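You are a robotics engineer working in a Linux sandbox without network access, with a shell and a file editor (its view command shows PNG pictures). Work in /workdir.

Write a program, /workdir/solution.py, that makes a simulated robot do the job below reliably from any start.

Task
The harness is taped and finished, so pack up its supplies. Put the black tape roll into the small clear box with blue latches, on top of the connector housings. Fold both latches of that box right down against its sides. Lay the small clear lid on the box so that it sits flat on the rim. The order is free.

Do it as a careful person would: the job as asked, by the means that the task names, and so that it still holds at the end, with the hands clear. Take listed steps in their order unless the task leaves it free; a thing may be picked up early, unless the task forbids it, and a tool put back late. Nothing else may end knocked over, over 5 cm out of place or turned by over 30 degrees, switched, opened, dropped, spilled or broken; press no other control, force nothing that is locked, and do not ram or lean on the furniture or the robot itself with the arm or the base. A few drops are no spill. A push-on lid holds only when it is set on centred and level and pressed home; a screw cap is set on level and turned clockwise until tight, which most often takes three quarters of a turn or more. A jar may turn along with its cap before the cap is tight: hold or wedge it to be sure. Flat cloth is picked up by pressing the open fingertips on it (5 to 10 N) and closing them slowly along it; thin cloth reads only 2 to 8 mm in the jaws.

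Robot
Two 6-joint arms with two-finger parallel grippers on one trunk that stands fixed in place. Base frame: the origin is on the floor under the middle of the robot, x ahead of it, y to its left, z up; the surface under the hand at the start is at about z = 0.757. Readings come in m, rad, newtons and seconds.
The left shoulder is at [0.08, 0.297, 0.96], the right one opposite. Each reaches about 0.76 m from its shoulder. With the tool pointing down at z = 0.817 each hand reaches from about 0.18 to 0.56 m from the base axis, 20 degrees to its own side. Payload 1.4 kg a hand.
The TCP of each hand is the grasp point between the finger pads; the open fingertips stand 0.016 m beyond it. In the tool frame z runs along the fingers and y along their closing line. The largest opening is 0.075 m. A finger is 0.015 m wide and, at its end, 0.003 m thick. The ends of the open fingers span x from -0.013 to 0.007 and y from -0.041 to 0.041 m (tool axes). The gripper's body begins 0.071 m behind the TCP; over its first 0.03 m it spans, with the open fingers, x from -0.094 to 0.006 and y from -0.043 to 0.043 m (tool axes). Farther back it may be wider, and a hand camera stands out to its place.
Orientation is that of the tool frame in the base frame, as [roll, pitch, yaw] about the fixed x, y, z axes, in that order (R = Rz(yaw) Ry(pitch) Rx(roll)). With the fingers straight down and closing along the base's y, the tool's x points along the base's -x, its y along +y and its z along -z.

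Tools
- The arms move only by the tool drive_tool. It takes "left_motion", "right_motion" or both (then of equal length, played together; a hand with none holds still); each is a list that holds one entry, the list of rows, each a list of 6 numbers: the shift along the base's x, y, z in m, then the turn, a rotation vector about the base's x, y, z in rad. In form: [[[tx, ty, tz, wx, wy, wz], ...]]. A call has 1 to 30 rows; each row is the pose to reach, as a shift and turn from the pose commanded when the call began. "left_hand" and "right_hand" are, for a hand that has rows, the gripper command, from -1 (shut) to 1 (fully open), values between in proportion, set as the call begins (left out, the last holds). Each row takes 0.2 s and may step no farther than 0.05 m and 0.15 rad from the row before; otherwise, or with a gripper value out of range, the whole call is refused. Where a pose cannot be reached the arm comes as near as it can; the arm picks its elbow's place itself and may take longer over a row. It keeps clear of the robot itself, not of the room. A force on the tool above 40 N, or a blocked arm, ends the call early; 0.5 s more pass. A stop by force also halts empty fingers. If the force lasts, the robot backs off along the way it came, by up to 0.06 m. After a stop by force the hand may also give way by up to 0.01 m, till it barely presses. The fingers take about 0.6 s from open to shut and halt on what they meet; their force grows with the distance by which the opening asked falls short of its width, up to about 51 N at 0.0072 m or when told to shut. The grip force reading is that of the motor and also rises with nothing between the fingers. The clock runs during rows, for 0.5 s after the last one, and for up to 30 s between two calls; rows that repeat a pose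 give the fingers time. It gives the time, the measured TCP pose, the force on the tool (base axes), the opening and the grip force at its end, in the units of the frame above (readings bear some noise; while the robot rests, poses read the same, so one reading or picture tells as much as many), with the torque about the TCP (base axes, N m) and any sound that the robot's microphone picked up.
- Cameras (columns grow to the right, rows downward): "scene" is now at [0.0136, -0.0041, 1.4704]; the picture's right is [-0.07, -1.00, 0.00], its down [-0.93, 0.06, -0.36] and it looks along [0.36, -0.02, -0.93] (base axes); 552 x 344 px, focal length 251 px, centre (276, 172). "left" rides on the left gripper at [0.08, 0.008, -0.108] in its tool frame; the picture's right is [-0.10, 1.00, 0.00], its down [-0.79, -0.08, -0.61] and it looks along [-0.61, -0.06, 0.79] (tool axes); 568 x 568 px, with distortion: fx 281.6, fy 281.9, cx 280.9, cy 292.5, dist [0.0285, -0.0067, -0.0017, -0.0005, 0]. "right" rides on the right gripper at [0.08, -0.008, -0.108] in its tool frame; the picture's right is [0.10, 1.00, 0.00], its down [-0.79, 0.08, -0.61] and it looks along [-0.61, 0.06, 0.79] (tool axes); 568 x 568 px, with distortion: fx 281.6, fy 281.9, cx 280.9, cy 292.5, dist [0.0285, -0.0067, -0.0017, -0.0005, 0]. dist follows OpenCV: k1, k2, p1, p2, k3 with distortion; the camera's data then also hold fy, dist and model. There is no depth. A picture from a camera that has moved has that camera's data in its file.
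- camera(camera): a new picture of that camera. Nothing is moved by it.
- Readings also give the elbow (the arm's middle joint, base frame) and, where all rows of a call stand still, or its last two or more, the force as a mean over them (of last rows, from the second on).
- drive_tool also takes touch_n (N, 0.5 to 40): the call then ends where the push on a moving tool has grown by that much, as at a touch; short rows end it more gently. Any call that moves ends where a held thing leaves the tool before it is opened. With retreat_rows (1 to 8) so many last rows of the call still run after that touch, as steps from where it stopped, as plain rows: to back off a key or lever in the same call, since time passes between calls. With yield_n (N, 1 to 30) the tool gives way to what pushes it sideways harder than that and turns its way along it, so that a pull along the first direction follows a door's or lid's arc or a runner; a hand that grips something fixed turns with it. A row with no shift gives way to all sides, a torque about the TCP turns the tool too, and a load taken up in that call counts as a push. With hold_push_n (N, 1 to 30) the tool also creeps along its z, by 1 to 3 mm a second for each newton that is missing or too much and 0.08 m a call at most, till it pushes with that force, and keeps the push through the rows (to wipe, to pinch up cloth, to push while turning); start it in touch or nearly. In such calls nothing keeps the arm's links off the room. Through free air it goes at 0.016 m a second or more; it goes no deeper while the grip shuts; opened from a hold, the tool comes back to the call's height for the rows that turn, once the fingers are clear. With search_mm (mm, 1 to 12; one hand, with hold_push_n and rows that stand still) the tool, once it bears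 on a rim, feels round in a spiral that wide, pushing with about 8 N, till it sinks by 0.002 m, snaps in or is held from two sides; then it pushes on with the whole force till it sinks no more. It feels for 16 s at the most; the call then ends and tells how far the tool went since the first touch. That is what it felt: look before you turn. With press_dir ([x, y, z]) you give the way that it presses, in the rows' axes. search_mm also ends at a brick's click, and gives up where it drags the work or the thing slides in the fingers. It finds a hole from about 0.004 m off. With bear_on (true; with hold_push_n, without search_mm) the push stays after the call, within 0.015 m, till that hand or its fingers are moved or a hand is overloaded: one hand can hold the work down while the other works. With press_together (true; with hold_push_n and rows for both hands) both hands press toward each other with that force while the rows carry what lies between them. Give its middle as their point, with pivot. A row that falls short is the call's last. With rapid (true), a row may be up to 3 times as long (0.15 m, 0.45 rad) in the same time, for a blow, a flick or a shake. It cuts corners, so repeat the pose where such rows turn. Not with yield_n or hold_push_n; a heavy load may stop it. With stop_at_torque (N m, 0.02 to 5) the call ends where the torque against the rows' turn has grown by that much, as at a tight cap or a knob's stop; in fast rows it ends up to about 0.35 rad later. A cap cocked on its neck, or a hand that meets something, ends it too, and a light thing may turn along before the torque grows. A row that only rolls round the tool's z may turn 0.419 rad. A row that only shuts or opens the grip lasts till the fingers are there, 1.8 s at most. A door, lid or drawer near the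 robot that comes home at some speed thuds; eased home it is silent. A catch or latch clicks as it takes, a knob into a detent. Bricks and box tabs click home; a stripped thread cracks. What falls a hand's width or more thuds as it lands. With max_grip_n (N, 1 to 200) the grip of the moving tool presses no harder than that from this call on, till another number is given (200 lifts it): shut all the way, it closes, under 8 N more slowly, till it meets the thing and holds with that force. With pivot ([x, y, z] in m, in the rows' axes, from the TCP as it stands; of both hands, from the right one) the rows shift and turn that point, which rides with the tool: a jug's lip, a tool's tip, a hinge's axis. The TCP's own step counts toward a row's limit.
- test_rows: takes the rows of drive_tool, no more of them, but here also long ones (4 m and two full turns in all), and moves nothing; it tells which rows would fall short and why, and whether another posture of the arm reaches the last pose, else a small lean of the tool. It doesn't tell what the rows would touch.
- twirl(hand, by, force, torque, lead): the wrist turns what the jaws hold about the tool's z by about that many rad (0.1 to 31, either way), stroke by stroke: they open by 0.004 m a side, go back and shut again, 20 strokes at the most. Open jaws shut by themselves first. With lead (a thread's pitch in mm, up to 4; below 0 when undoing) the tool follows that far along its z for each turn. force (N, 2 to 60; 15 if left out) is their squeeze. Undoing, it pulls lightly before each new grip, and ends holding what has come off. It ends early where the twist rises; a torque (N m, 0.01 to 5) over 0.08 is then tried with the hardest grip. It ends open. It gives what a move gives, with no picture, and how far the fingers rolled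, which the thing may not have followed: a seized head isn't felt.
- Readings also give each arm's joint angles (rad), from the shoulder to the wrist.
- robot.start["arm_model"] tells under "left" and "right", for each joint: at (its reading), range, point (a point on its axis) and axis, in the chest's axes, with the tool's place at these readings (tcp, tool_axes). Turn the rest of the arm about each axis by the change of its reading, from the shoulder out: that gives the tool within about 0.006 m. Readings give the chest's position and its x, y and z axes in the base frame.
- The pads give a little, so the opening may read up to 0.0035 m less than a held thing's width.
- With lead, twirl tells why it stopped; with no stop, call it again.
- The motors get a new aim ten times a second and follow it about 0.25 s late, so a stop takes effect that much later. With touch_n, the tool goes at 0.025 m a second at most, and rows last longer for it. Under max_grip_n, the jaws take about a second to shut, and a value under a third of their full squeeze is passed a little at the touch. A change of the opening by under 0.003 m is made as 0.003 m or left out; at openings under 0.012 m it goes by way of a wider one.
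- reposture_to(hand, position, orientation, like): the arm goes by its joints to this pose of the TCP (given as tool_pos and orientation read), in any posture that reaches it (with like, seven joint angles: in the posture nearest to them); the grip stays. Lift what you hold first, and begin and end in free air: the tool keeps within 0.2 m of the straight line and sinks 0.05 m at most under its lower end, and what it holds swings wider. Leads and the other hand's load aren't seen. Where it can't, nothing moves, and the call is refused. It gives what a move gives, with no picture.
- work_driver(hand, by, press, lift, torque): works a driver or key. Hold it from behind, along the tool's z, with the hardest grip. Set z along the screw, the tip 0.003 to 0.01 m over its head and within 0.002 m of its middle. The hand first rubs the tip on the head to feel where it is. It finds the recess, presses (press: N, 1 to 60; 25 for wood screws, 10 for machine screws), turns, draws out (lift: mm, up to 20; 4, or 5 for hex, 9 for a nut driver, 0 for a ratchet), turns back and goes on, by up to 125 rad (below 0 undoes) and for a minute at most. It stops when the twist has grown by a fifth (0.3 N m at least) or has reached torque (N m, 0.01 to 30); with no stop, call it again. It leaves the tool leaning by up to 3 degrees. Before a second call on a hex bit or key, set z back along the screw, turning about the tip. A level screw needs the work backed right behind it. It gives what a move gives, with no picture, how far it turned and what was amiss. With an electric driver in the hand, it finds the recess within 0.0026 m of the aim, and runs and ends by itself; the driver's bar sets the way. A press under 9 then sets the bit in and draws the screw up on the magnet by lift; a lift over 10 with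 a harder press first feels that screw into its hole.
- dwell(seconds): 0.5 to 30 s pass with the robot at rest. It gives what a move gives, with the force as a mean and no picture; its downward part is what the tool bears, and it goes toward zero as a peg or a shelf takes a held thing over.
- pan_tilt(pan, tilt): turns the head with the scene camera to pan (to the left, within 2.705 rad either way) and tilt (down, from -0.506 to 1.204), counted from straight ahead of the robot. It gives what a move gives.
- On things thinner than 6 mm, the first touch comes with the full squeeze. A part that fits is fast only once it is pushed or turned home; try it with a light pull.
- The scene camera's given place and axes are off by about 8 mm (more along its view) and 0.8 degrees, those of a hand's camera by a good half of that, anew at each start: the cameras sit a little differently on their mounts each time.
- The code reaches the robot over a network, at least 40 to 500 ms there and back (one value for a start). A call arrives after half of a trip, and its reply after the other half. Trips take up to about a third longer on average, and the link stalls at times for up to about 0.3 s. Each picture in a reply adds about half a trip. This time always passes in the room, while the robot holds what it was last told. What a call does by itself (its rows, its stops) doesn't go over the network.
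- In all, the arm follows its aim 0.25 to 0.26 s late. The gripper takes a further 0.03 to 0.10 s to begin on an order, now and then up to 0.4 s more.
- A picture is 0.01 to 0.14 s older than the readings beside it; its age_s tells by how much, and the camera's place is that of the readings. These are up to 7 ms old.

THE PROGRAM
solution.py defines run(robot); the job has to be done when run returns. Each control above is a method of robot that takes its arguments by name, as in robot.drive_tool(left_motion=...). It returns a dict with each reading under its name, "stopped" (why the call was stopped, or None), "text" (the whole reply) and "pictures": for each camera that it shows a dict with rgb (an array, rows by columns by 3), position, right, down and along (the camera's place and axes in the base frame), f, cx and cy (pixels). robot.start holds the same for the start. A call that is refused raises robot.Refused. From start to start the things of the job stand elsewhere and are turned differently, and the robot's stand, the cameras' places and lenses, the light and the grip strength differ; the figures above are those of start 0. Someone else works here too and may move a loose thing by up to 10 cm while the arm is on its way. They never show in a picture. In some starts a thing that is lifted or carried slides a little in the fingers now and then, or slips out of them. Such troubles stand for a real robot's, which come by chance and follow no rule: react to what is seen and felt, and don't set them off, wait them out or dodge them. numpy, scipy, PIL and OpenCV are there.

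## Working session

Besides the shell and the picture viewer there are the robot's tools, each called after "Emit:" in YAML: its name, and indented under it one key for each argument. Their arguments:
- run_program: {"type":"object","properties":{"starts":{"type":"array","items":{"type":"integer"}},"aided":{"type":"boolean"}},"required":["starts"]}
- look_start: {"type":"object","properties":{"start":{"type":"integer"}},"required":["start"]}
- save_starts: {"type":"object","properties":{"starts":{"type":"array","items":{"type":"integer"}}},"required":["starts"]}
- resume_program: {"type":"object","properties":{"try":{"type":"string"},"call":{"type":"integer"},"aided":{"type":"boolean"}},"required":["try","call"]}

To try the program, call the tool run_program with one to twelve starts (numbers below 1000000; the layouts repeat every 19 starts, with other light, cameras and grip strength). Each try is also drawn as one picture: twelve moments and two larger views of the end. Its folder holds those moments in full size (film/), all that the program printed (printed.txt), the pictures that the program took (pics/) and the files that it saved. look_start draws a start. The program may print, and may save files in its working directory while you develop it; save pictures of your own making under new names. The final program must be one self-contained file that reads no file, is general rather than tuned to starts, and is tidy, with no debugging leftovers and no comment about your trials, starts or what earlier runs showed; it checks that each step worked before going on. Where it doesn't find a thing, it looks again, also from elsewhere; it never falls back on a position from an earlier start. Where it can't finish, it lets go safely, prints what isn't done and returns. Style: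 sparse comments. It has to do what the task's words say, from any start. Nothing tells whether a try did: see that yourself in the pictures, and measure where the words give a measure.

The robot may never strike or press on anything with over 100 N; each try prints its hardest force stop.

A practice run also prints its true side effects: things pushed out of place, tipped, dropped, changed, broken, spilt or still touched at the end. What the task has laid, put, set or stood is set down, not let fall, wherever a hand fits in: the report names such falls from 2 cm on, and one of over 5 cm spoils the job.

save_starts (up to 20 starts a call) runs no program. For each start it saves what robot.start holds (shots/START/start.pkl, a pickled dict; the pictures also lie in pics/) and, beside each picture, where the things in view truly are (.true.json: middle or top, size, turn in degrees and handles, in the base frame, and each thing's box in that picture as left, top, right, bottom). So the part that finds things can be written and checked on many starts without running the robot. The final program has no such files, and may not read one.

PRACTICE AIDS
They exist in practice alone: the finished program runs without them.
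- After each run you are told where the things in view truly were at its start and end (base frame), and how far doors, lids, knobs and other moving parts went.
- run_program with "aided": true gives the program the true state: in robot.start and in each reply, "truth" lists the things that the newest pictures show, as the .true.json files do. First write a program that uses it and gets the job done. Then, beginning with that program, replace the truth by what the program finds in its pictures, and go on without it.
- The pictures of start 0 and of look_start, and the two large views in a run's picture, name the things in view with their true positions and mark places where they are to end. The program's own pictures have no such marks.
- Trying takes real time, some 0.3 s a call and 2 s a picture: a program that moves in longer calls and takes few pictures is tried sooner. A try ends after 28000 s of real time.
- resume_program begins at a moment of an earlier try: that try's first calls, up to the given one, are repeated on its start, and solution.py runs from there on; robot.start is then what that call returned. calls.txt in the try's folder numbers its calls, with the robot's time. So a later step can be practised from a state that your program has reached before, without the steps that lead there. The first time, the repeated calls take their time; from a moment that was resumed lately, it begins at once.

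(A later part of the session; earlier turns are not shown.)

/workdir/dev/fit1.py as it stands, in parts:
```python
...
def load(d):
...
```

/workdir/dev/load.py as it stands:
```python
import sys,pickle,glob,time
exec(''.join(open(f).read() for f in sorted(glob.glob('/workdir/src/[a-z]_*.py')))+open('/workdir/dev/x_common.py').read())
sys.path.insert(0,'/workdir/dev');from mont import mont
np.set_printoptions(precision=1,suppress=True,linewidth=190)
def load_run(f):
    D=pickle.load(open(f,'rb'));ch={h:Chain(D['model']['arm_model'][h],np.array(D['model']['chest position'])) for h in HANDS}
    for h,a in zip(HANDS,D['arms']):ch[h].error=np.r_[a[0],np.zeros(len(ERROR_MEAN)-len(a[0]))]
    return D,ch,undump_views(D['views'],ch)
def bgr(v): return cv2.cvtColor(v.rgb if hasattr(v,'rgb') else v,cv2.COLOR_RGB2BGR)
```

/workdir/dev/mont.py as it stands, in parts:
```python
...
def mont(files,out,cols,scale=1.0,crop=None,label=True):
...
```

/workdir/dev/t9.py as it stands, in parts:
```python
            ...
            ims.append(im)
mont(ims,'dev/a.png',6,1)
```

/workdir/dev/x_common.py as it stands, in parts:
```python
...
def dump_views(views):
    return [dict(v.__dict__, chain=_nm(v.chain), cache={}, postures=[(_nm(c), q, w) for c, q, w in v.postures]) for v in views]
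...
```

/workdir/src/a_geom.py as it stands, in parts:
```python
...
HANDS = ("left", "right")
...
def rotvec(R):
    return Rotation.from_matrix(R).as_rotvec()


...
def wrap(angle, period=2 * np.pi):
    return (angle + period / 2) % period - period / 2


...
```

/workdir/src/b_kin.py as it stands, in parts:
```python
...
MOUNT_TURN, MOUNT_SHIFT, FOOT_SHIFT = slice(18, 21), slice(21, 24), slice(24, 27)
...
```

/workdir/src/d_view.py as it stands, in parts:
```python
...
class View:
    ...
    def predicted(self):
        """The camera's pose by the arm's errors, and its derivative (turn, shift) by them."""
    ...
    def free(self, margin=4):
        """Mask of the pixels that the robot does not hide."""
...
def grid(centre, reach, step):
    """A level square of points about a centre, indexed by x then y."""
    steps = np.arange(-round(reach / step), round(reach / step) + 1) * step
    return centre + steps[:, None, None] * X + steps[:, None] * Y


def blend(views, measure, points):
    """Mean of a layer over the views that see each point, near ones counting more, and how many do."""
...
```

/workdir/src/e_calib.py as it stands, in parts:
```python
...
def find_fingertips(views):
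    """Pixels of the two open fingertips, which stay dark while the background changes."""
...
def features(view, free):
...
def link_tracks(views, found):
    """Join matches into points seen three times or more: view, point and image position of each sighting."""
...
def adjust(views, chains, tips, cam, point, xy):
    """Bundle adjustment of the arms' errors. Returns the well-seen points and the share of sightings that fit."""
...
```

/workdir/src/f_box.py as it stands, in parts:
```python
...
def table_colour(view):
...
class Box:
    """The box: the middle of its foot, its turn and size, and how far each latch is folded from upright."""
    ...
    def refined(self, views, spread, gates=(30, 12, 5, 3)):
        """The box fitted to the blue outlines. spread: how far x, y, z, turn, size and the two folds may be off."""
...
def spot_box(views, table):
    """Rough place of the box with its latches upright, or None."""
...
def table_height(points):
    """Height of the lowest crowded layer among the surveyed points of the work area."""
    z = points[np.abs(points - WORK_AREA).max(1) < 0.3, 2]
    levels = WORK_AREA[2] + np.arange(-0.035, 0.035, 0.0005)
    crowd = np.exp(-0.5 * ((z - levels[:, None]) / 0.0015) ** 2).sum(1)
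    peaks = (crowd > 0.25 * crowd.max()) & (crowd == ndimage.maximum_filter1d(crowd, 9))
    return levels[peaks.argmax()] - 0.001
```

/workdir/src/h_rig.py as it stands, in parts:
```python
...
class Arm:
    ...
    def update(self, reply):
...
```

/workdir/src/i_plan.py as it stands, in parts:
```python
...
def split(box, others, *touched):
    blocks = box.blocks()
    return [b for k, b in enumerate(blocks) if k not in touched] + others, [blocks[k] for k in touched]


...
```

Emit:
run_program:
  starts: [0,1,2,3,4,5,6,7,8,9]
  aided: true

```text
start 0: the program ran to its end; ended at 140 s after 69 calls; force stops 0; side effects: none; picture: runs/016_start0/film.png
truly, at the start (base frame, m): left latch of the small parts box middle [0.498, 0.196, 0.821], turned to 180.0 degrees (shut 0.0, open 180.0); right latch of the small parts box middle [0.424, 0.094, 0.821], turned to 180.0 degrees (shut 0.0, open 180.0); insulating tape middle [0.48, -0.212, 0.766], turned 19.0 degrees; small parts box middle [0.461, 0.145, 0.785], turned -126.0 degrees; small box lid middle [0.388, -0.03, 0.767], turned 120.0 degrees; small box rim top [0.461, 0.145, 0.812], turned -126.0 degrees; connector housing middle [0.423, 0.172, 0.766], turned 141.0 degrees; connector housing middle [0.406, 0.147, 0.766], turned 162.0 degrees; connector housing middle [0.441, 0.197, 0.766], turned -125.0 degrees; connector housing middle [0.448, 0.154, 0.766], turned -107.0 degrees; connector housing middle [0.43, 0.13, 0.766], turned -27.0 degrees; connector housing middle [0.466, 0.179, 0.766], turned 123.0 degrees; connector housing middle [0.473, 0.136, 0.766], turned -126.0 degrees; connector housing middle [0.455, 0.112, 0.766], turned -17.0 degrees; connector housing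 middle [0.491, 0.161, 0.766], turned 32.0 degrees; small black harness plug middle [0.504, 0.304, 0.76], turned 137.0 degrees
truly, at the end (base frame, m): left latch of the small parts box middle [0.498, 0.196, 0.821], turned to 180.0 degrees (shut 0.0, open 180.0); right latch of the small parts box middle [0.424, 0.094, 0.821], turned to 180.0 degrees (shut 0.0, open 180.0); insulating tape middle [0.48, -0.212, 0.766], turned 19.0 degrees; small parts box middle [0.461, 0.145, 0.785], turned -126.0 degrees; small box lid middle [0.388, -0.03, 0.767], turned 120.0 degrees; small box rim top [0.461, 0.145, 0.812], turned -126.0 degrees; grey lead terminal farther from the olive bench middle [0.535, -0.168, 0.759], turned 171.0 degrees; tester power switch middle [0.648, -0.207, 0.834], turned to -22.0 degrees (shut -22.0, open 22.0); test button middle [0.683, -0.173, 0.823], slid to -0.0 (shut 0.0, open 0.004); grey lead middle [0.61, -0.058, 0.758]; tub of small plug housings middle [0.686, -0.435, 0.781], turned -130.0 degrees; connector housing middle [0.48, 0.094, 0.766], turned -149.0 degrees; connector housing middle [0.455, 0.112, 0.766], turned -17.0 degrees; connector housing middle [0.498, 0.118, 0.766], turned -57.0 degrees; connector housing middle [0.43, 0.13, 0.766], turned -27.0 degrees; connector housing middle [0.473, 0.136, 0.766], turned -126.0 degrees
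truly, parts that move: left latch of the small parts box turns from 0 (shut) to 180 (open) degrees: 180 at the start, 180 to 180 on the way, 180 at the end; right latch of the small parts box turns from 0 (shut) to 180 (open) degrees: 180 at the start, 180 to 180 on the way, 180 at the end; tester power switch turns from -22 (shut) to 22 (open) degrees: -22 at the start, -22 to -22 on the way, -22 at the end; test button slides from 0 (shut) to 4 (open) mm: -0 at the start, -0 to -0 on the way, -0 at the end
calls 69 27 True

start 1: the program ran to its end; ended at 112 s after 65 calls; force stops 0; side effects: none; picture: runs/016_start1/film.png
truly, at the start (base frame, m): left latch of the small parts box middle [0.555, 0.182, 0.825], turned to 180.0 degrees (shut 0.0, open 180.0); right latch of the small parts box middle [0.436, 0.222, 0.825], turned to 180.0 degrees (shut 0.0, open 180.0); insulating tape middle [0.665, -0.026, 0.77], turned 11.0 degrees; small parts box middle [0.495, 0.202, 0.789], turned 161.0 degrees; small box lid middle [0.339, 0.052, 0.771], turned 57.0 degrees; small box rim top [0.495, 0.202, 0.816], turned 161.0 degrees; connector housing middle [0.481, 0.255, 0.77], turned 90.0 degrees; connector housing middle [0.471, 0.226, 0.77], turned -100.0 degrees; connector housing middle [0.462, 0.198, 0.77], turned -90.0 degrees; connector housing middle [0.452, 0.169, 0.77], turned 138.0 degrees; connector housing middle [0.51, 0.246, 0.77], turned 68.0 degrees; connector housing middle [0.5, 0.217, 0.77], turned -180.0 degrees; connector housing middle [0.491, 0.188, 0.77], turned 161.0 degrees; connector housing middle [0.481, 0.159, 0.77], turned -130.0 degrees; connector housing middle [0.539, 0.236, 0.77], turned 162.0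 degrees; small black harness plug middle [0.546, 0.379, 0.764], turned 136.0 degrees
truly, at the end (base frame, m): left latch of the small parts box middle [0.555, 0.182, 0.825], turned to 180.0 degrees (shut 0.0, open 180.0); right latch of the small parts box middle [0.436, 0.222, 0.825], turned to 180.0 degrees (shut 0.0, open 180.0); insulating tape middle [0.665, -0.026, 0.77], turned 11.0 degrees; small parts box middle [0.495, 0.202, 0.789], turned 161.0 degrees; small box lid middle [0.339, 0.052, 0.771], turned 57.0 degrees; small box rim top [0.495, 0.202, 0.816], turned 161.0 degrees; connector housing middle [0.481, 0.255, 0.77], turned 90.0 degrees; small black harness plug middle [0.546, 0.379, 0.764], turned 136.0 degrees; connector housing middle [0.471, 0.226, 0.77], turned -100.0 degrees; connector housing middle [0.462, 0.198, 0.77], turned -90.0 degrees; connector housing middle [0.51, 0.246, 0.77], turned 68.0 degrees
truly, parts that move: left latch of the small parts box turns from 0 (shut) to 180 (open) degrees: 180 at the start, 180 to 180 on the way, 180 at the end; right latch of the small parts box turns from 0 (shut) to 180 (open) degrees: 180 at the start, 180 to 180 on the way, 180 at the end; tester power switch turns from -22 (shut) to 22 (open) degrees: -22 at the start, -22 to -22 on the way, -22 at the end; test button slides from 0 (shut) to 4 (open) mm: -0 at the start, -0 to -0 on the way, -0 at the end
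calls 65 27 True

start 2: the program ran to its end; ended at 98 s after 65 calls; force stops 0; side effects: none; picture: runs/016_start2/film.png
truly, at the start (base frame, m): left latch of the small parts box middle [0.535, 0.155, 0.82], turned to 180.0 degrees (shut 0.0, open 180.0); right latch of the small parts box middle [0.455, 0.057, 0.82], turned to 180.0 degrees (shut 0.0, open 180.0); insulating tape middle [0.474, -0.172, 0.765], turned 116.0 degrees; small parts box middle [0.495, 0.106, 0.784], turned -129.0 degrees; small box lid middle [0.326, -0.115, 0.767], turned 142.0 degrees; small box rim top [0.495, 0.106, 0.811], turned -129.0 degrees; connector housing middle [0.441, 0.112, 0.765], turned 159.0 degrees; connector housing middle [0.46, 0.135, 0.765], turned 137.0 degrees; connector housing middle [0.479, 0.159, 0.765], turned -129.0 degrees; connector housing middle [0.464, 0.092, 0.765], turned -31.0 degrees; connector housing middle [0.484, 0.116, 0.765], turned -110.0 degrees; connector housing middle [0.503, 0.139, 0.765], turned 119.0 degrees; connector housing middle [0.488, 0.073, 0.765], turned -20.0 degrees; connector housing middle [0.507, 0.096, 0.765], turned -130.0 degrees; connector housing middle [0.527, 0.12, 0.765], turned 29.0 degrees; connector housing middle [0.511, 0.053, 0.765], turned -153.0 degrees
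truly, at the end (base frame, m): left latch of the small parts box middle [0.535, 0.155, 0.82], turned to 180.0 degrees (shut 0.0, open 180.0); right latch of the small parts box middle [0.455, 0.057, 0.82], turned to 180.0 degrees (shut 0.0, open 180.0); insulating tape middle [0.474, -0.172, 0.765], turned 116.0 degrees; small parts box middle [0.495, 0.106, 0.784], turned -129.0 degrees; small box lid middle [0.326, -0.115, 0.767], turned 142.0 degrees; small box rim top [0.495, 0.106, 0.811], turned -129.0 degrees
truly, parts that move: left latch of the small parts box turns from 0 (shut) to 180 (open) degrees: 180 at the start, 180 to 180 on the way, 180 at the end; right latch of the small parts box turns from 0 (shut) to 180 (open) degrees: 180 at the start, 180 to 180 on the way, 180 at the end; tester power switch turns from -22 (shut) to 22 (open) degrees: -22 at the start, -22 to -22 on the way, -22 at the end; test button slides from 0 (shut) to 4 (open) mm: -0 at the start, -0 to -0 on the way, -0 at the end
calls 65 27 True

start 3: the program ran to its end; ended at 121 s after 69 calls; force stops 0; side effects: none; picture: runs/016_start3/film.png
truly, at the start (base frame, m): left latch of the small parts box middle [0.605, 0.087, 0.833], turned to 180.0 degrees (shut 0.0, open 180.0); right latch of the small parts box middle [0.485, 0.124, 0.833], turned to 180.0 degrees (shut 0.0, open 180.0); insulating tape middle [0.638, -0.168, 0.778], turned -126.0 degrees; small parts box middle [0.545, 0.105, 0.796], turned 163.0 degrees; small box lid middle [0.357, -0.04, 0.779], turned 84.0 degrees; small box rim top [0.545, 0.105, 0.824], turned 163.0 degrees; connector housing middle [0.511, 0.1, 0.778], turned -88.0 degrees; connector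 housing middle [0.52, 0.129, 0.778], turned -99.0 degrees; connector housing middle [0.502, 0.071, 0.778], turned 140.0 degrees; connector housing middle [0.529, 0.158, 0.778], turned 91.0 degrees; connector housing middle [0.55, 0.12, 0.778], turned -178.0 degrees; connector housing middle [0.54, 0.091, 0.778], turned 162.0 degrees; connector housing middle [0.531, 0.062, 0.778], turned -128.0 degrees; connector housing middle [0.559, 0.149, 0.778], turned 70.0 degrees; connector housing middle [0.57, 0.082, 0.778], turned -39.0 degrees; connector housing middle [0.579, 0.111, 0.778], turned 51.0 degrees
truly, at the end (base frame, m): left latch of the small parts box middle [0.605, 0.087, 0.833], turned to 180.0 degrees (shut 0.0, open 180.0); right latch of the small parts box middle [0.485, 0.124, 0.833], turned to 180.0 degrees (shut 0.0, open 180.0); insulating tape middle [0.638, -0.168, 0.778], turned -126.0 degrees; small parts box middle [0.545, 0.105, 0.796], turned 163.0 degrees; small box lid middle [0.357, -0.04, 0.779], turned 84.0 degrees; small box rim top [0.545, 0.105, 0.824], turned 163.0 degrees
truly, parts that move: left latch of the small parts box turns from 0 (shut) to 180 (open) degrees: 180 at the start, 180 to 180 on the way, 180 at the end; right latch of the small parts box turns from 0 (shut) to 180 (open) degrees: 180 at the start, 180 to 180 on the way, 180 at the end; tester power switch turns from -22 (shut) to 22 (open) degrees: -22 at the start, -22 to -22 on the way, -22 at the end; test button slides from 0 (shut) to 4 (open) mm: -0 at the start, -0 to -0 on the way, -0 at the end
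calls 69 27 True

start 4: the program ran to its end; ended at 127 s after 68 calls; force stops 0; side effects: none; picture: runs/016_start4/film.png
truly, at the start (base frame, m): left latch of the small parts box middle [0.481, 0.146, 0.829], turned to 180.0 degrees (shut 0.0, open 180.0); right latch of the small parts box middle [0.533, 0.031, 0.829], turned to 180.0 degrees (shut 0.0, open 180.0); insulating tape middle [0.54, -0.1, 0.775], turned -14.0 degrees; small parts box middle [0.507, 0.088, 0.793], turned -65.0 degrees; small box lid middle [0.396, -0.247, 0.775], turned 168.0 degrees; small box rim top [0.507, 0.088, 0.82], turned -65.0 degrees; connector housing middle [0.452, 0.097, 0.774], turned -65.0 degrees; connector housing middle [0.48, 0.11, 0.774], turned -177.0 degrees; connector housing middle [0.465, 0.069, 0.774], turned -159.0 degrees; connector housing middle [0.493, 0.082, 0.774], turned -46.0 degrees; connector housing middle [0.508, 0.122, 0.774], turned 93.0 degrees; connector housing middle [0.478, 0.042, 0.774], turned -137.0 degrees; connector housing middle [0.521, 0.095, 0.774], turned -66.0 degrees; connector housing middle [0.506, 0.054, 0.774], turned 33.0 degrees; connector housing middle [0.536, 0.135, 0.774], turned 48.0 degrees; connector housing middle [0.533, 0.067, 0.774], turned 44.0 degrees
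truly, at the end (base frame, m): left latch of the small parts box middle [0.481, 0.146, 0.829], turned to 180.0 degrees (shut 0.0, open 180.0); right latch of the small parts box middle [0.533, 0.031, 0.829], turned to 180.0 degrees (shut 0.0, open 180.0); insulating tape middle [0.54, -0.1, 0.775], turned -14.0 degrees; small parts box middle [0.507, 0.088, 0.793], turned -65.0 degrees; small box lid middle [0.396, -0.247, 0.775], turned 168.0 degrees; small box rim top [0.507, 0.088, 0.82], turned -65.0 degrees; tester power switch middle [0.686, -0.271, 0.843], turned to -22.0 degrees (shut -22.0, open 22.0); tub of small plug housings middle [0.709, -0.502, 0.789], turned -133.0 degrees; test button middle [0.723, -0.24, 0.832], slid to -0.0 (shut 0.0, open 0.004); grey lead middle [0.657, -0.121, 0.767]
truly, parts that move: left latch of the small parts box turns from 0 (shut) to 180 (open) degrees: 180 at the start, 180 to 180 on the way, 180 at the end; right latch of the small parts box turns from 0 (shut) to 180 (open) degrees: 180 at the start, 180 to 180 on the way, 180 at the end; tester power switch turns from -22 (shut) to 22 (open) degrees: -22 at the start, -22 to -22 on the way, -22 at the end; test button slides from 0 (shut) to 4 (open) mm: -0 at the start, -0 to -0 on the way, -0 at the end
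calls 68 27 True

start 5: the program ran to its end; ended at 102 s after 68 calls; force stops 0; side effects: none; picture: runs/016_start5/film.png
truly, at the start (base frame, m): left latch of the small parts box middle [0.561, 0.076, 0.83], turned to 180.0 degrees (shut 0.0, open 180.0); right latch of the small parts box middle [0.495, -0.031, 0.83], turned to 180.0 degrees (shut 0.0, open 180.0); insulating tape middle [0.586, -0.164, 0.775], turned 111.0 degrees; small parts box middle [0.528, 0.022, 0.794], turned -122.0 degrees; small box lid middle [0.415, -0.149, 0.777], turned 133.0 degrees; small box rim top [0.528, 0.022, 0.821], turned -122.0 degrees; connector housing middle [0.473, 0.021, 0.775], turned 166.0 degrees; connector housing middle [0.489, 0.046, 0.775], turned 145.0 degrees; connector housing middle [0.505, 0.072, 0.775], turned -121.0 degrees; connector housing middle [0.499, 0.004, 0.775], turned -23.0 degrees; connector housing middle [0.515, 0.03, 0.775], turned -103.0 degrees; connector housing middle [0.531, 0.056, 0.775], turned 127.0 degrees; connector housing middle [0.525, -0.012, 0.775], turned -13.0 degrees; grey lead terminal farther from the olive bench middle [0.519, -0.213, 0.768], turned 166.0 degrees; connector housing middle [0.541, 0.014, 0.775], turned -122.0 degrees; connector housing middle [0.551, -0.028, 0.775], turned -145.0 degrees
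truly, at the end (base frame, m): left latch of the small parts box middle [0.561, 0.076, 0.83], turned to 180.0 degrees (shut 0.0, open 180.0); right latch of the small parts box middle [0.495, -0.031, 0.83], turned to 180.0 degrees (shut 0.0, open 180.0); insulating tape middle [0.586, -0.164, 0.775], turned 111.0 degrees; small parts box middle [0.528, 0.022, 0.794], turned -122.0 degrees; small box lid middle [0.415, -0.149, 0.777], turned 133.0 degrees; small box rim top [0.528, 0.022, 0.821], turned -122.0 degrees
truly, parts that move: left latch of the small parts box turns from 0 (shut) to 180 (open) degrees: 180 at the start, 180 to 180 on the way, 180 at the end; right latch of the small parts box turns from 0 (shut) to 180 (open) degrees: 180 at the start, 180 to 180 on the way, 180 at the end; tester power switch turns from -22 (shut) to 22 (open) degrees: -22 at the start, -22 to -22 on the way, -22 at the end; test button slides from 0 (shut) to 4 (open) mm: -0 at the start, -0 to -0 on the way, -0 at the end
calls 68 27 True

start 6: the program ran to its end; ended at 142 s after 69 calls; force stops 0; side effects: none; picture: runs/016_start6/film.png
truly, at the start (base frame, m): left latch of the small parts box middle [0.558, -0.036, 0.814], turned to 180.0 degrees (shut 0.0, open 180.0); right latch of the small parts box middle [0.459, -0.114, 0.814], turned to 180.0 degrees (shut 0.0, open 180.0); insulating tape middle [0.43, -0.342, 0.759], turned 21.0 degrees; small parts box middle [0.508, -0.075, 0.778], turned -142.0 degrees; small box lid middle [0.354, -0.142, 0.76], turned -49.0 degrees; small box rim top [0.508, -0.075, 0.805], turned -142.0 degrees; grey lead terminal farther from the olive bench middle [0.496, -0.312, 0.752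], turned 159.0 degrees; connector housing middle [0.456, -0.058, 0.759], turned 146.0 degrees; connector housing middle [0.494, -0.106, 0.759], turned -33.0 degrees; connector housing middle [0.475, -0.082, 0.759], turned -43.0 degrees; connector housing middle [0.513, -0.13, 0.759], turned -165.0 degrees; connector housing middle [0.48, -0.039, 0.759], turned 125.0 degrees; connector housing middle [0.504, -0.02, 0.759], turned -141.0 degrees; connector housing middle [0.518, -0.087, 0.759], turned -142.0 degrees; connector housing middle [0.499, -0.063, 0.759], turned -123.0 degrees; connector housing middle [0.537, -0.111, 0.759], turned -73.0 degrees
truly, at the end (base frame, m): left latch of the small parts box middle [0.558, -0.036, 0.814], turned to 180.0 degrees (shut 0.0, open 180.0); right latch of the small parts box middle [0.459, -0.114, 0.814], turned to 180.0 degrees (shut 0.0, open 180.0); insulating tape middle [0.43, -0.342, 0.759], turned 21.0 degrees; small parts box middle [0.508, -0.075, 0.778], turned -142.0 degrees; small box lid middle [0.354, -0.142, 0.76], turned -49.0 degrees; small box rim top [0.508, -0.075, 0.805], turned -142.0 degrees; small plug housing middle [0.546, -0.597, 0.767], turned 105.0 degrees; small plug housing middle [0.544, -0.608, 0.767], turned 156.0 degrees; small plug housing middle [0.543, -0.603, 0.762], turned 132.0 degrees; grey lead terminal farther from the olive bench middle [0.496, -0.312, 0.752], turned 159.0 degrees; small plug housing middle [0.544, -0.608, 0.757], turned -146.0 degrees; small plug housing middle [0.554, -0.616, 0.772], turned -174.0 degrees; small plug housing middle [0.556, -0.584, 0.758], turned 38.0 degrees; small plug housing middle [0.557, -0.592, 0.761], turned 34.0 degrees; small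 plug housing middle [0.554, -0.617, 0.762], turned 16.0 degrees
truly, parts that move: left latch of the small parts box turns from 0 (shut) to 180 (open) degrees: 180 at the start, 180 to 180 on the way, 180 at the end; right latch of the small parts box turns from 0 (shut) to 180 (open) degrees: 180 at the start, 180 to 180 on the way, 180 at the end; tester power switch turns from -22 (shut) to 22 (open) degrees: -22 at the start, -22 to -22 on the way, -22 at the end; test button slides from 0 (shut) to 4 (open) mm: -0 at the start, -0 to -0 on the way, -0 at the end
calls 69 27 True

start 7: the program ran to its end; ended at 118 s after 65 calls; force stops 0; side effects: none; picture: runs/016_start7/film.png
truly, at the start (base frame, m): left latch of the small parts box middle [0.632, -0.07, 0.819], turned to 180.0 degrees (shut 0.0, open 180.0); right latch of the small parts box middle [0.531, 0.005, 0.819], turned to 180.0 degrees (shut 0.0, open 180.0); insulating tape middle [0.591, -0.216, 0.764], turned 13.0 degrees; small parts box middle [0.582, -0.033, 0.783], turned 143.0 degrees; small box lid middle [0.342, -0.174, 0.765], turned 113.0 degrees; small box rim top [0.582, -0.033, 0.81], turned 143.0 degrees; connector housing middle [0.53, -0.051, 0.764], turned 120.0 degrees; grey lead terminal farther from the olive bench middle [0.516, -0.263, 0.757], turned 160.0 degrees; connector housing middle [0.554, -0.069, 0.764], turned -148.0 degrees; connector housing middle [0.548, -0.027, 0.764], turned -108.0 degrees; connector housing middle [0.579, -0.088, 0.764], turned -103.0 degrees; connector housing middle [0.572, -0.045, 0.764], turned 143.0 degrees; connector housing middle [0.566, -0.002, 0.764], turned -118.0 degrees; connector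 housing middle [0.597, -0.063, 0.764], turned -59.0 degrees; connector housing middle [0.591, -0.02, 0.764], turned 162.0 degrees; grey lead middle [0.611, -0.169, 0.756]
truly, at the end (base frame, m): left latch of the small parts box middle [0.632, -0.07, 0.819], turned to 180.0 degrees (shut 0.0, open 180.0); right latch of the small parts box middle [0.531, 0.005, 0.819], turned to 180.0 degrees (shut 0.0, open 180.0); insulating tape middle [0.591, -0.216, 0.764], turned 13.0 degrees; small parts box middle [0.582, -0.033, 0.783], turned 143.0 degrees; small box lid middle [0.342, -0.174, 0.765], turned 113.0 degrees; small box rim top [0.582, -0.033, 0.81], turned 143.0 degrees; small plug housing middle [0.583, -0.565, 0.775], turned -174.0 degrees
truly, parts that move: left latch of the small parts box turns from 0 (shut) to 180 (open) degrees: 180 at the start, 180 to 180 on the way, 180 at the end; right latch of the small parts box turns from 0 (shut) to 180 (open) degrees: 180 at the start, 180 to 180 on the way, 180 at the end; tester power switch turns from -22 (shut) to 22 (open) degrees: -22 at the start, -22 to -22 on the way, -22 at the end; test button slides from 0 (shut) to 4 (open) mm: -0 at the start, -0 to -0 on the way, -0 at the end
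calls 65 27 True

start 8: the program ran to its end; ended at 100 s after 65 calls; force stops 0; side effects: none; picture: runs/016_start8/film.png
truly, at the start (base frame, m): left latch of the small parts box middle [0.626, 0.016, 0.815], turned to 180.0 degrees (shut 0.0, open 180.0); right latch of the small parts box middle [0.509, 0.061, 0.815], turned to 180.0 degrees (shut 0.0, open 180.0); insulating tape middle [0.502, -0.226, 0.76], turned 122.0 degrees; small parts box middle [0.567, 0.039, 0.779], turned 159.0 degrees; small box lid middle [0.378, -0.139, 0.761], turned -53.0 degrees; small box rim top [0.567, 0.039, 0.806], turned 159.0 degrees; connector housing middle [0.533, 0.036, 0.76], turned -92.0 degrees; connector housing middle [0.544, 0.064, 0.76], turned -103.0 degrees; connector housing middle [0.522, 0.007, 0.76], turned 136.0 degrees; connector housing middle [0.555, 0.092, 0.76], turned 87.0 degrees; 6-way harness connector middle [0.573, 0.184, 0.756], turned -130.0 degrees; connector housing middle [0.562, 0.024, 0.76], turned 158.0 degrees; connector housing middle [0.573, 0.053, 0.76], turned 178.0 degrees; connector housing middle [0.551, -0.004, 0.76], turned -132.0 degrees; connector housing middle [0.584, 0.081, 0.76], turned 66.0 degrees; small black harness plug middle [0.549, 0.267, 0.754], turned 135.0 degrees
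truly, at the end (base frame, m): left latch of the small parts box middle [0.626, 0.016, 0.815], turned to 180.0 degrees (shut 0.0, open 180.0); right latch of the small parts box middle [0.509, 0.061, 0.815], turned to 180.0 degrees (shut 0.0, open 180.0); insulating tape middle [0.502, -0.226, 0.76], turned 122.0 degrees; small parts box middle [0.567, 0.039, 0.779], turned 159.0 degrees; small box lid middle [0.378, -0.139, 0.761], turned -53.0 degrees; small box rim top [0.567, 0.039, 0.806], turned 159.0 degrees
truly, parts that move: left latch of the small parts box turns from 0 (shut) to 180 (open) degrees: 180 at the start, 180 to 180 on the way, 180 at the end; right latch of the small parts box turns from 0 (shut) to 180 (open) degrees: 180 at the start, 180 to 180 on the way, 180 at the end; tester power switch turns from -22 (shut) to 22 (open) degrees: -22 at the start, -22 to -22 on the way, -22 at the end; test button slides from 0 (shut) to 4 (open) mm: -0 at the start, -0 to -0 on the way, -0 at the end
calls 65 27 True

start 9: the program ran to its end; ended at 101 s after 64 calls; force stops 0; side effects: none; picture: runs/016_start9/film.png
truly, at the start (base frame, m): left latch of the small parts box middle [0.529, 0.062, 0.821], turned to 180.0 degrees (shut 0.0, open 180.0); right latch of the small parts box middle [0.481, -0.054, 0.821], turned to 180.0 degrees (shut 0.0, open 180.0); insulating tape middle [0.581, -0.181, 0.768], turned 152.0 degrees; small parts box middle [0.505, 0.004, 0.785], turned -113.0 degrees; small box lid middle [0.362, -0.182, 0.767], turned -137.0 degrees; small box rim top [0.505, 0.004, 0.812], turned -113.0 degrees; connector housing middle [0.451, -0.007, 0.766], turned 176.0 degrees; connector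 housing middle [0.479, -0.018, 0.766], turned -14.0 degrees; connector housing middle [0.463, 0.022, 0.766], turned 154.0 degrees; connector housing middle [0.508, -0.03, 0.766], turned -4.0 degrees; grey lead terminal farther from the olive bench middle [0.542, -0.237, 0.759], turned 166.0 degrees; connector housing middle [0.491, 0.01, 0.766], turned -94.0 degrees; connector housing middle [0.536, -0.042, 0.766], turned -136.0 degrees; connector housing middle [0.519, -0.002, 0.766], turned -113.0 degrees; connector housing middle [0.475, 0.05, 0.766], turned -112.0 degrees; connector housing middle [0.503, 0.038, 0.766], turned 136.0 degrees
truly, at the end (base frame, m): left latch of the small parts box middle [0.529, 0.062, 0.821], turned to 180.0 degrees (shut 0.0, open 180.0); right latch of the small parts box middle [0.481, -0.054, 0.821], turned to 180.0 degrees (shut 0.0, open 180.0); insulating tape middle [0.581, -0.181, 0.768], turned 152.0 degrees; small parts box middle [0.505, 0.004, 0.785], turned -113.0 degrees; small box lid middle [0.362, -0.182, 0.767], turned -137.0 degrees; small box rim top [0.505, 0.004, 0.812], turned -113.0 degrees
truly, parts that move: left latch of the small parts box turns from 0 (shut) to 180 (open) degrees: 180 at the start, 180 to 180 on the way, 180 at the end; right latch of the small parts box turns from 0 (shut) to 180 (open) degrees: 180 at the start, 180 to 180 on the way, 180 at the end; tester power switch turns from -22 (shut) to 22 (open) degrees: -22 at the start, -22 to -22 on the way, -22 at the end; test button slides from 0 (shut) to 4 (open) mm: -0 at the start, -0 to -0 on the way, -0 at the end
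calls 64 27 True
```

```bash
cd /workdir && mkdir -p cal && cat > dev/calib.py <<'EOF'
exec(open('dev/load.py').read())
import json
for f in sys.argv[1:]:
    s=int(f.split('start')[1].split('/')[0]);D,ch,V=load_run(f+'/state.pkl');views=V[:-1];t=time.time()
    chains=[ch[h] for h in HANDS]
    tips=[find_fingertips([v for v in views if v.chain is c]) for c in chains]
    found=[features(v,v.free(8)) for v in views]
    pts,share=adjust(views,chains,tips,*link_tracks(views,found))
    table=table_height(pts);t1=time.time()
    box=spot_box(views,table).refined(views,[0.01,0.01,0.003,0.1,0.03,0.1,0.1])
    T=D['truth'];b=T['small parts box']
    D['arms']=[(c.error,a[1],a[2]) for c,a in zip(chains,D['arms'])];D['views']=dump_views(V);D['pts']=pts;D['table']=table;D['box']=box.__dict__
    pickle.dump(D,open(f'cal/{s}.pkl','wb'))
    print(s,[len(x) for x in tips],len(pts),'%.2f'%share,'table %.1f'%((table-b['foot_top_z'][0])*1e3),'box',(box.centre-np.r_[b['centre'][:2],b['foot_top_z'][0]])*1e3,'yaw %.1f'%np.degrees(wrap(box.yaw-np.radians(b['yaw']),np.pi)),'scale %.3f'%box.scale,np.degrees(box.folded),'t %.0f %.0f'%(t1-t,time.time()-t1),flush=True)
EOF
export OMP_NUM_THREADS=1 OPENBLAS_NUM_THREADS=1; (python3 dev/calib.py runs/016_start{0,1,2,3,4} > /tmp/a.txt 2>&1 &  python3 dev/calib.py runs/016_start{5,6,7,8,9} > /tmp/b.txt 2>&1; wait); cat /tmp/a.txt /tmp/b.txt; df -h /workdir | tail -1
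```

```text
0 [2, 2] 114 0.95 table -2.0 box [-6.1  2.1 -1.6] yaw 0.2 scale 0.994 [ 0.1 -1.4] t 14 2
1 [2, 2] 100 0.94 table 5.0 box [-16.6  -4.5   4.4] yaw 0.1 scale 0.997 [ 2.8 -8.4] t 14 2
2 [2, 2] 85 0.94 table -3.0 box [-12.5  -0.3  -2.9] yaw -0.6 scale 1.002 [-5.4 -1.1] t 11 2
3 [2, 2] 21 0.94 table -4.5 box [-4.8 -3.1 -3.7] yaw -0.6 scale 0.990 [ 1.  -4.9] t 7 2
4 [2, 2] 140 0.95 table -5.5 box [-7.8  1.6 -4.9] yaw -0.1 scale 0.993 [-0.7 -0.8] t 14 2
5 [2, 2] 153 0.92 table -2.5 box [-2.5  1.8 -3.9] yaw 0.3 scale 1.000 [-0.1 -0.4] t 13 2
6 [2, 2] 329 0.94 table -3.5 box [ 3.4  3.1 -4.2] yaw 0.5 scale 0.998 [-3.5 -0.2] t 14 2
7 [2, 2] 162 0.93 table -0.5 box [-6.1  3.  -1.4] yaw 0.3 scale 0.998 [ 0.3 -6.1] t 11 2
8 [2, 2] 93 0.93 table -2.0 box [-7.  -2.1 -3.3] yaw -0.8 scale 0.988 [-0.1 -5.6] t 14 2
9 [2, 2] 151 0.93 table -5.5 box [ 4.9 -1.7 -6.5] yaw 0.3 scale 0.997 [-0.1 -1.5] t 15 2
/dev/vda        252G  2.9G   79G   4% /
```

```bash
cd /workdir && cat >> dev/load.py <<'EOF'
def load_cal(s):
    D,ch,V=load_run(f'/workdir/cal/{s}.pkl');b=Box(None,0);b.__dict__.update(D['box']);return D,ch,V[:-1],V[-1],b
def relative(view): return view.rgb/table_colour(view)
def topview(views,centre,reach,step,gain=170):
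    im,cnt=blend(views,relative,grid(centre,reach,step));return np.ascontiguousarray(np.clip(im*gain,0,255).astype(np.uint8)[::-1,::-1,::-1])
def toppx(p,centre,reach,step):
    n=round(reach/step);return (int(round(n-(p[1]-centre[1])/step)),int(round(n-(p[0]-centre[0])/step)))
EOF
cat > dev/t18.py <<'EOF'
exec(open('dev/load.py').read())
ims=[]
for s in (0,1,3,4,5,6,7,8,9):
    D,ch,V,sc,box=load_cal(s);c=np.r_[0.53,-0.07,D['table']+0.005];im=topview(V,c,0.39,0.0015)
    for p in D['pts']:
        h=p[2]-D['table'];cv2.circle(im,toppx(p,c,0.39,0.0015),2,(0,255,0) if abs(h)<0.02 else (0,0,255) if h>0 else (255,0,0),-1)
    cv2.putText(im,str(s),(5,20),0,0.7,(0,255,255),2);ims.append(im)
mont(ims,'dev/a.png',3)
EOF
python3 dev/t18.py
```

```text
(no output)
```

View /workdir/dev/a.png

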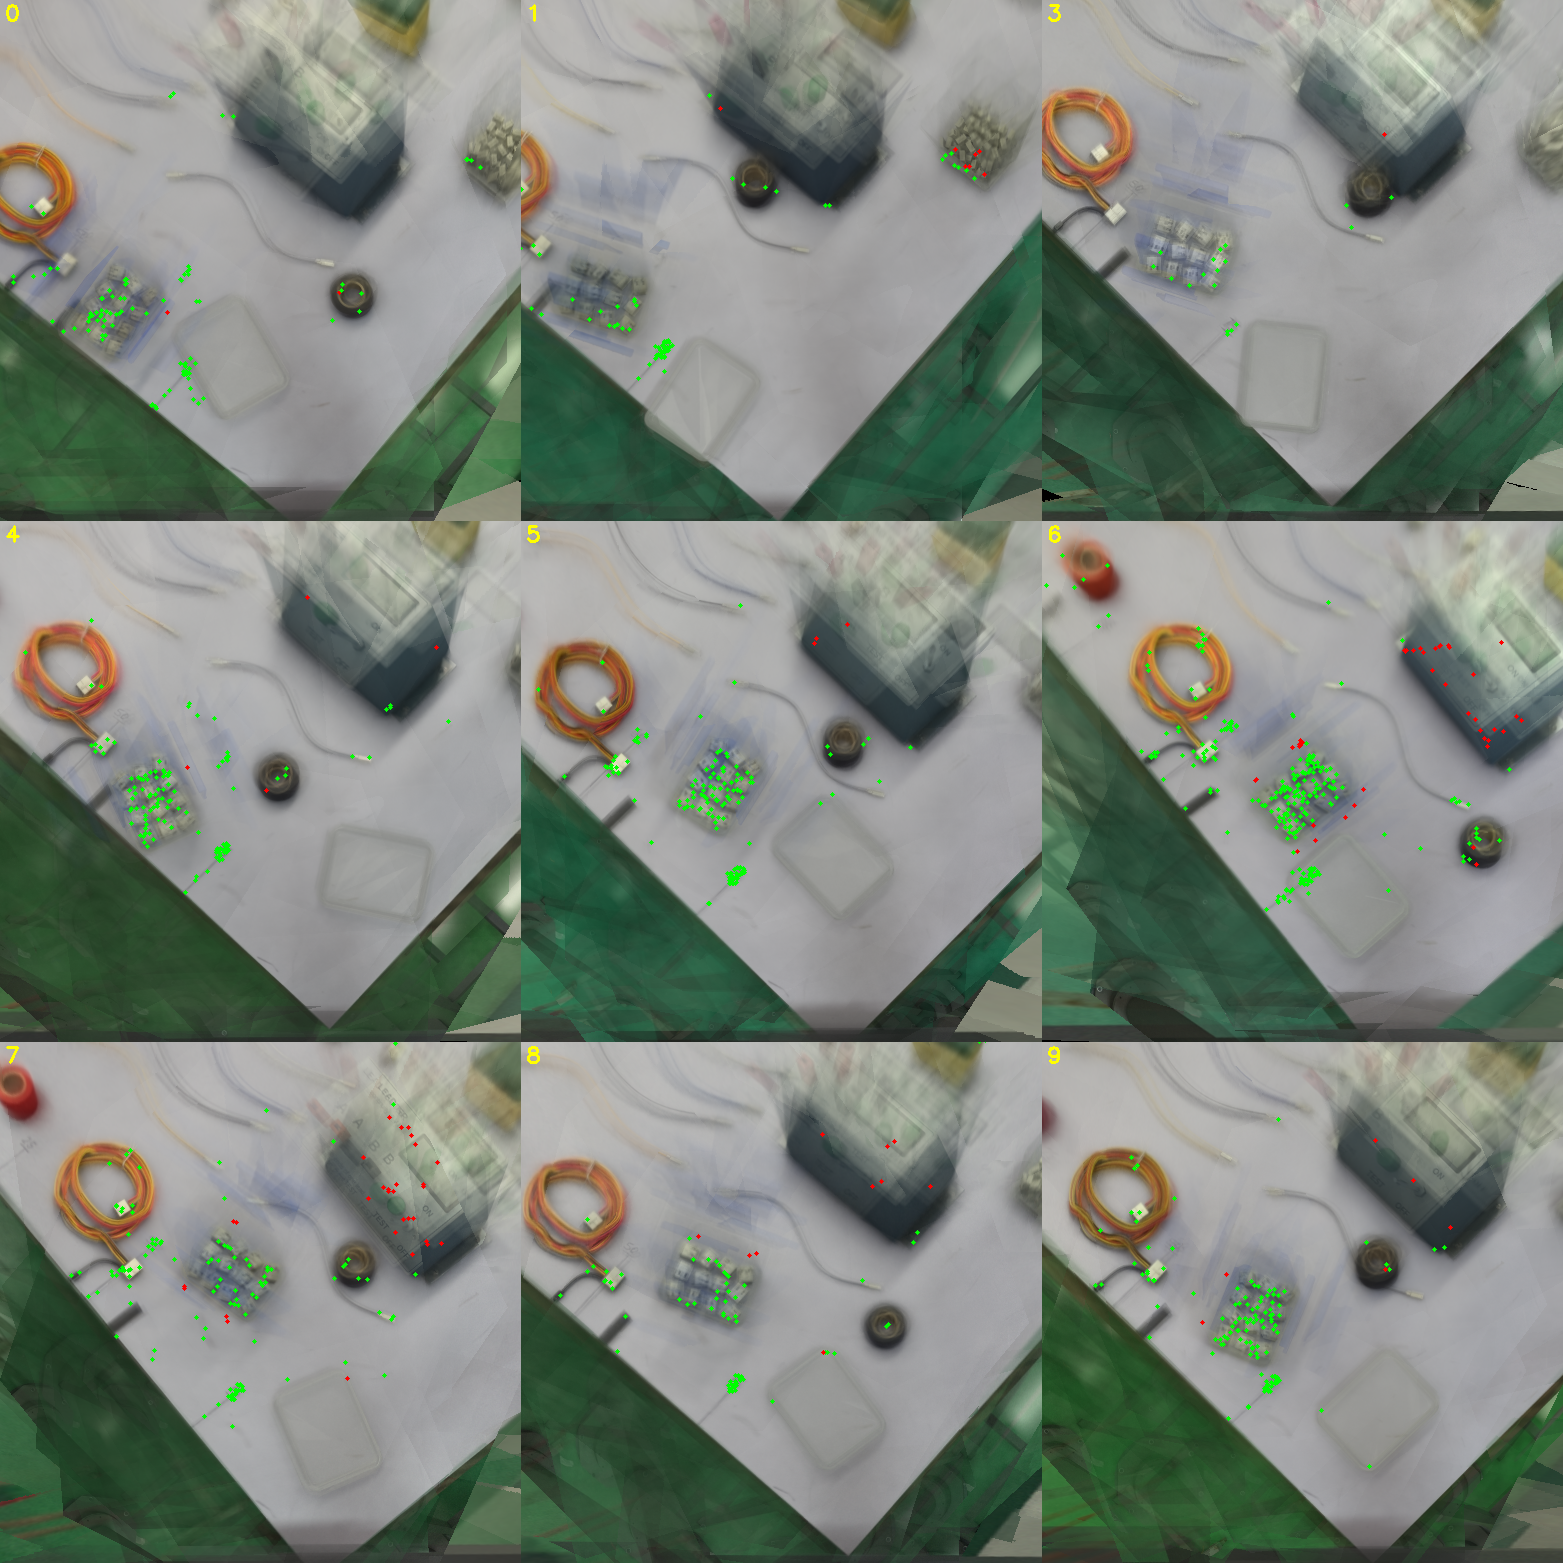

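```bash
cd /workdir && cat > dev/t19.py <<'EOF'
exec(open('dev/load.py').read())
for s in range(10):
    D,ch,V,sc,box=load_cal(s);o=[]
    for h in HANDS:
        vs=[v for v in V if v.chain is ch[h]]
        b=box.refined(vs,[0.01,0.01,0.005,0.1,1e-4,0.1,0.1],gates=(5,3));o.append(np.r_[(b.centre-box.centre)*1e3,np.degrees(b.yaw-box.yaw),np.degrees(b.folded)])
    dev=np.array([np.r_[(v.t-v.predicted()[0])*1e3,np.degrees(rotvec(v.R@v.predicted()[1].T))] for v in V])
    print(s,o[0],o[1],'own',dev.std(0)[:3],dev.std(0)[3:]*100,'foot',ch['left'].error[FOOT_SHIFT]*1e3,ch['right'].error[FOOT_SHIFT]*1e3,'sharp %.1f'%cv2.Laplacian(V[0].rgb[:250].mean(2),cv2.CV_64F).std())
EOF
python3 dev/t19.py; python3 - <<'EOF'
exec(open('/workdir/dev/load.py').read())
ims=[]
for s in (3,6):
    D,ch,V,sc,box=load_cal(s);ims+=[bgr(V[i])[:400] for i in (1,14,20)]
mont(ims,'/workdir/dev/a.png',3)
EOF
```

```text
0 [ 0.  -0.  -0.5 -0.   0.2 -1.6] [ 0.1  0.2  0.4 -0.  -3.4 -0.4] own [0.2 0.2 0.2] [1.8 1.8 3.2] foot [-5.1  1.4  1. ] [ 5.1 -1.4 -1. ] sharp 8.2
1 [-0.5  0.2  0.3  0.   1.5 -7.8] [ 0.5 -0.3 -0.7 -0.3  2.2 -6.8] own [1.  0.4 0.3] [3.4 5.5 3.1] foot [ 1.7 -0.2  3.8] [-1.7  0.2 -3.8] sharp 5.8
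2 [ 0.1 -0.2  0.1 -0.  -2.8 -1.2] [-0.   0.2  0.   0.  -7.  -0.6] own [0.2 0.1 0.2] [1.3 1.2 2.6] foot [2.1 3.5 1.5] [-2.1 -3.5 -1.5] sharp 10.5
3 [-0.6  0.2  1.  -0.1 -0.6 -6.2] [ 0.4 -0.6 -1.1 -0.2  2.1 -1.1] own [0.1 0.1 0.1] [0.9 0.7 1.3] foot [-4.7  0.8 -0.5] [ 4.7 -0.8  0.5] sharp 26.5
4 [-0.1  0.1  0.4  0.1 -0.5 -1.3] [ 0.   0.2 -0.2 -0.1 -1.2  0.9] own [0.2 0.3 0.2] [2.7 2.9 2.8] foot [ 2.3  1.6 -0.1] [-2.3 -1.6  0.1] sharp 8.2
5 [ 0.2  0.2  0.6  0.1 -0.5 -1.6] [-0.8 -0.7  0.5 -0.1  0.2 -0. ] own [0.3 0.3 0.2] [2.3 2.3 3. ] foot [ 7.1  2.5 -3.1] [-7.1 -2.5  3.1] sharp 9.1
6 [-0.2  0.  -0.1 -0.  -1.5 -1.2] [-0.1 -0.   0.2  0.  -5.6  0.4] own [0.3 0.3 0.3] [3.  4.5 5.5] foot [1.5 3.4 0.3] [-1.5 -3.4 -0.3] sharp 6.0
7 [ 0.6 -0.  -0.5  0.3  0.4 -6.5] [-0.5 -0.2  0.5 -0.1 -0.  -5.7] own [0.3 0.2 0.3] [2.2 5.1 3. ] foot [ 4.8 -3.6 -2. ] [-4.8  3.6  2. ] sharp 15.8
8 [-0.1  0.2  0.1  0.2 -0.5 -5.7] [ 0.4 -0.3 -0.6 -0.8  2.  -6.4] own [0.2 0.2 0.2] [2.4 1.7 2.4] foot [-4.2 -0.1  0.6] [ 4.2  0.1 -0.6] sharp 10.6
9 [ 1.3 -0.1  0.9 -0.1  0.5 -1.1] [-0.8  0.   0.1  0.3 -1.7 -1.8] own [0.2 0.3 0.2] [2.1 2.5 2.3] foot [-2.9 -1.9 -0.1] [2.9 1.9 0.1] sharp 16.2
```

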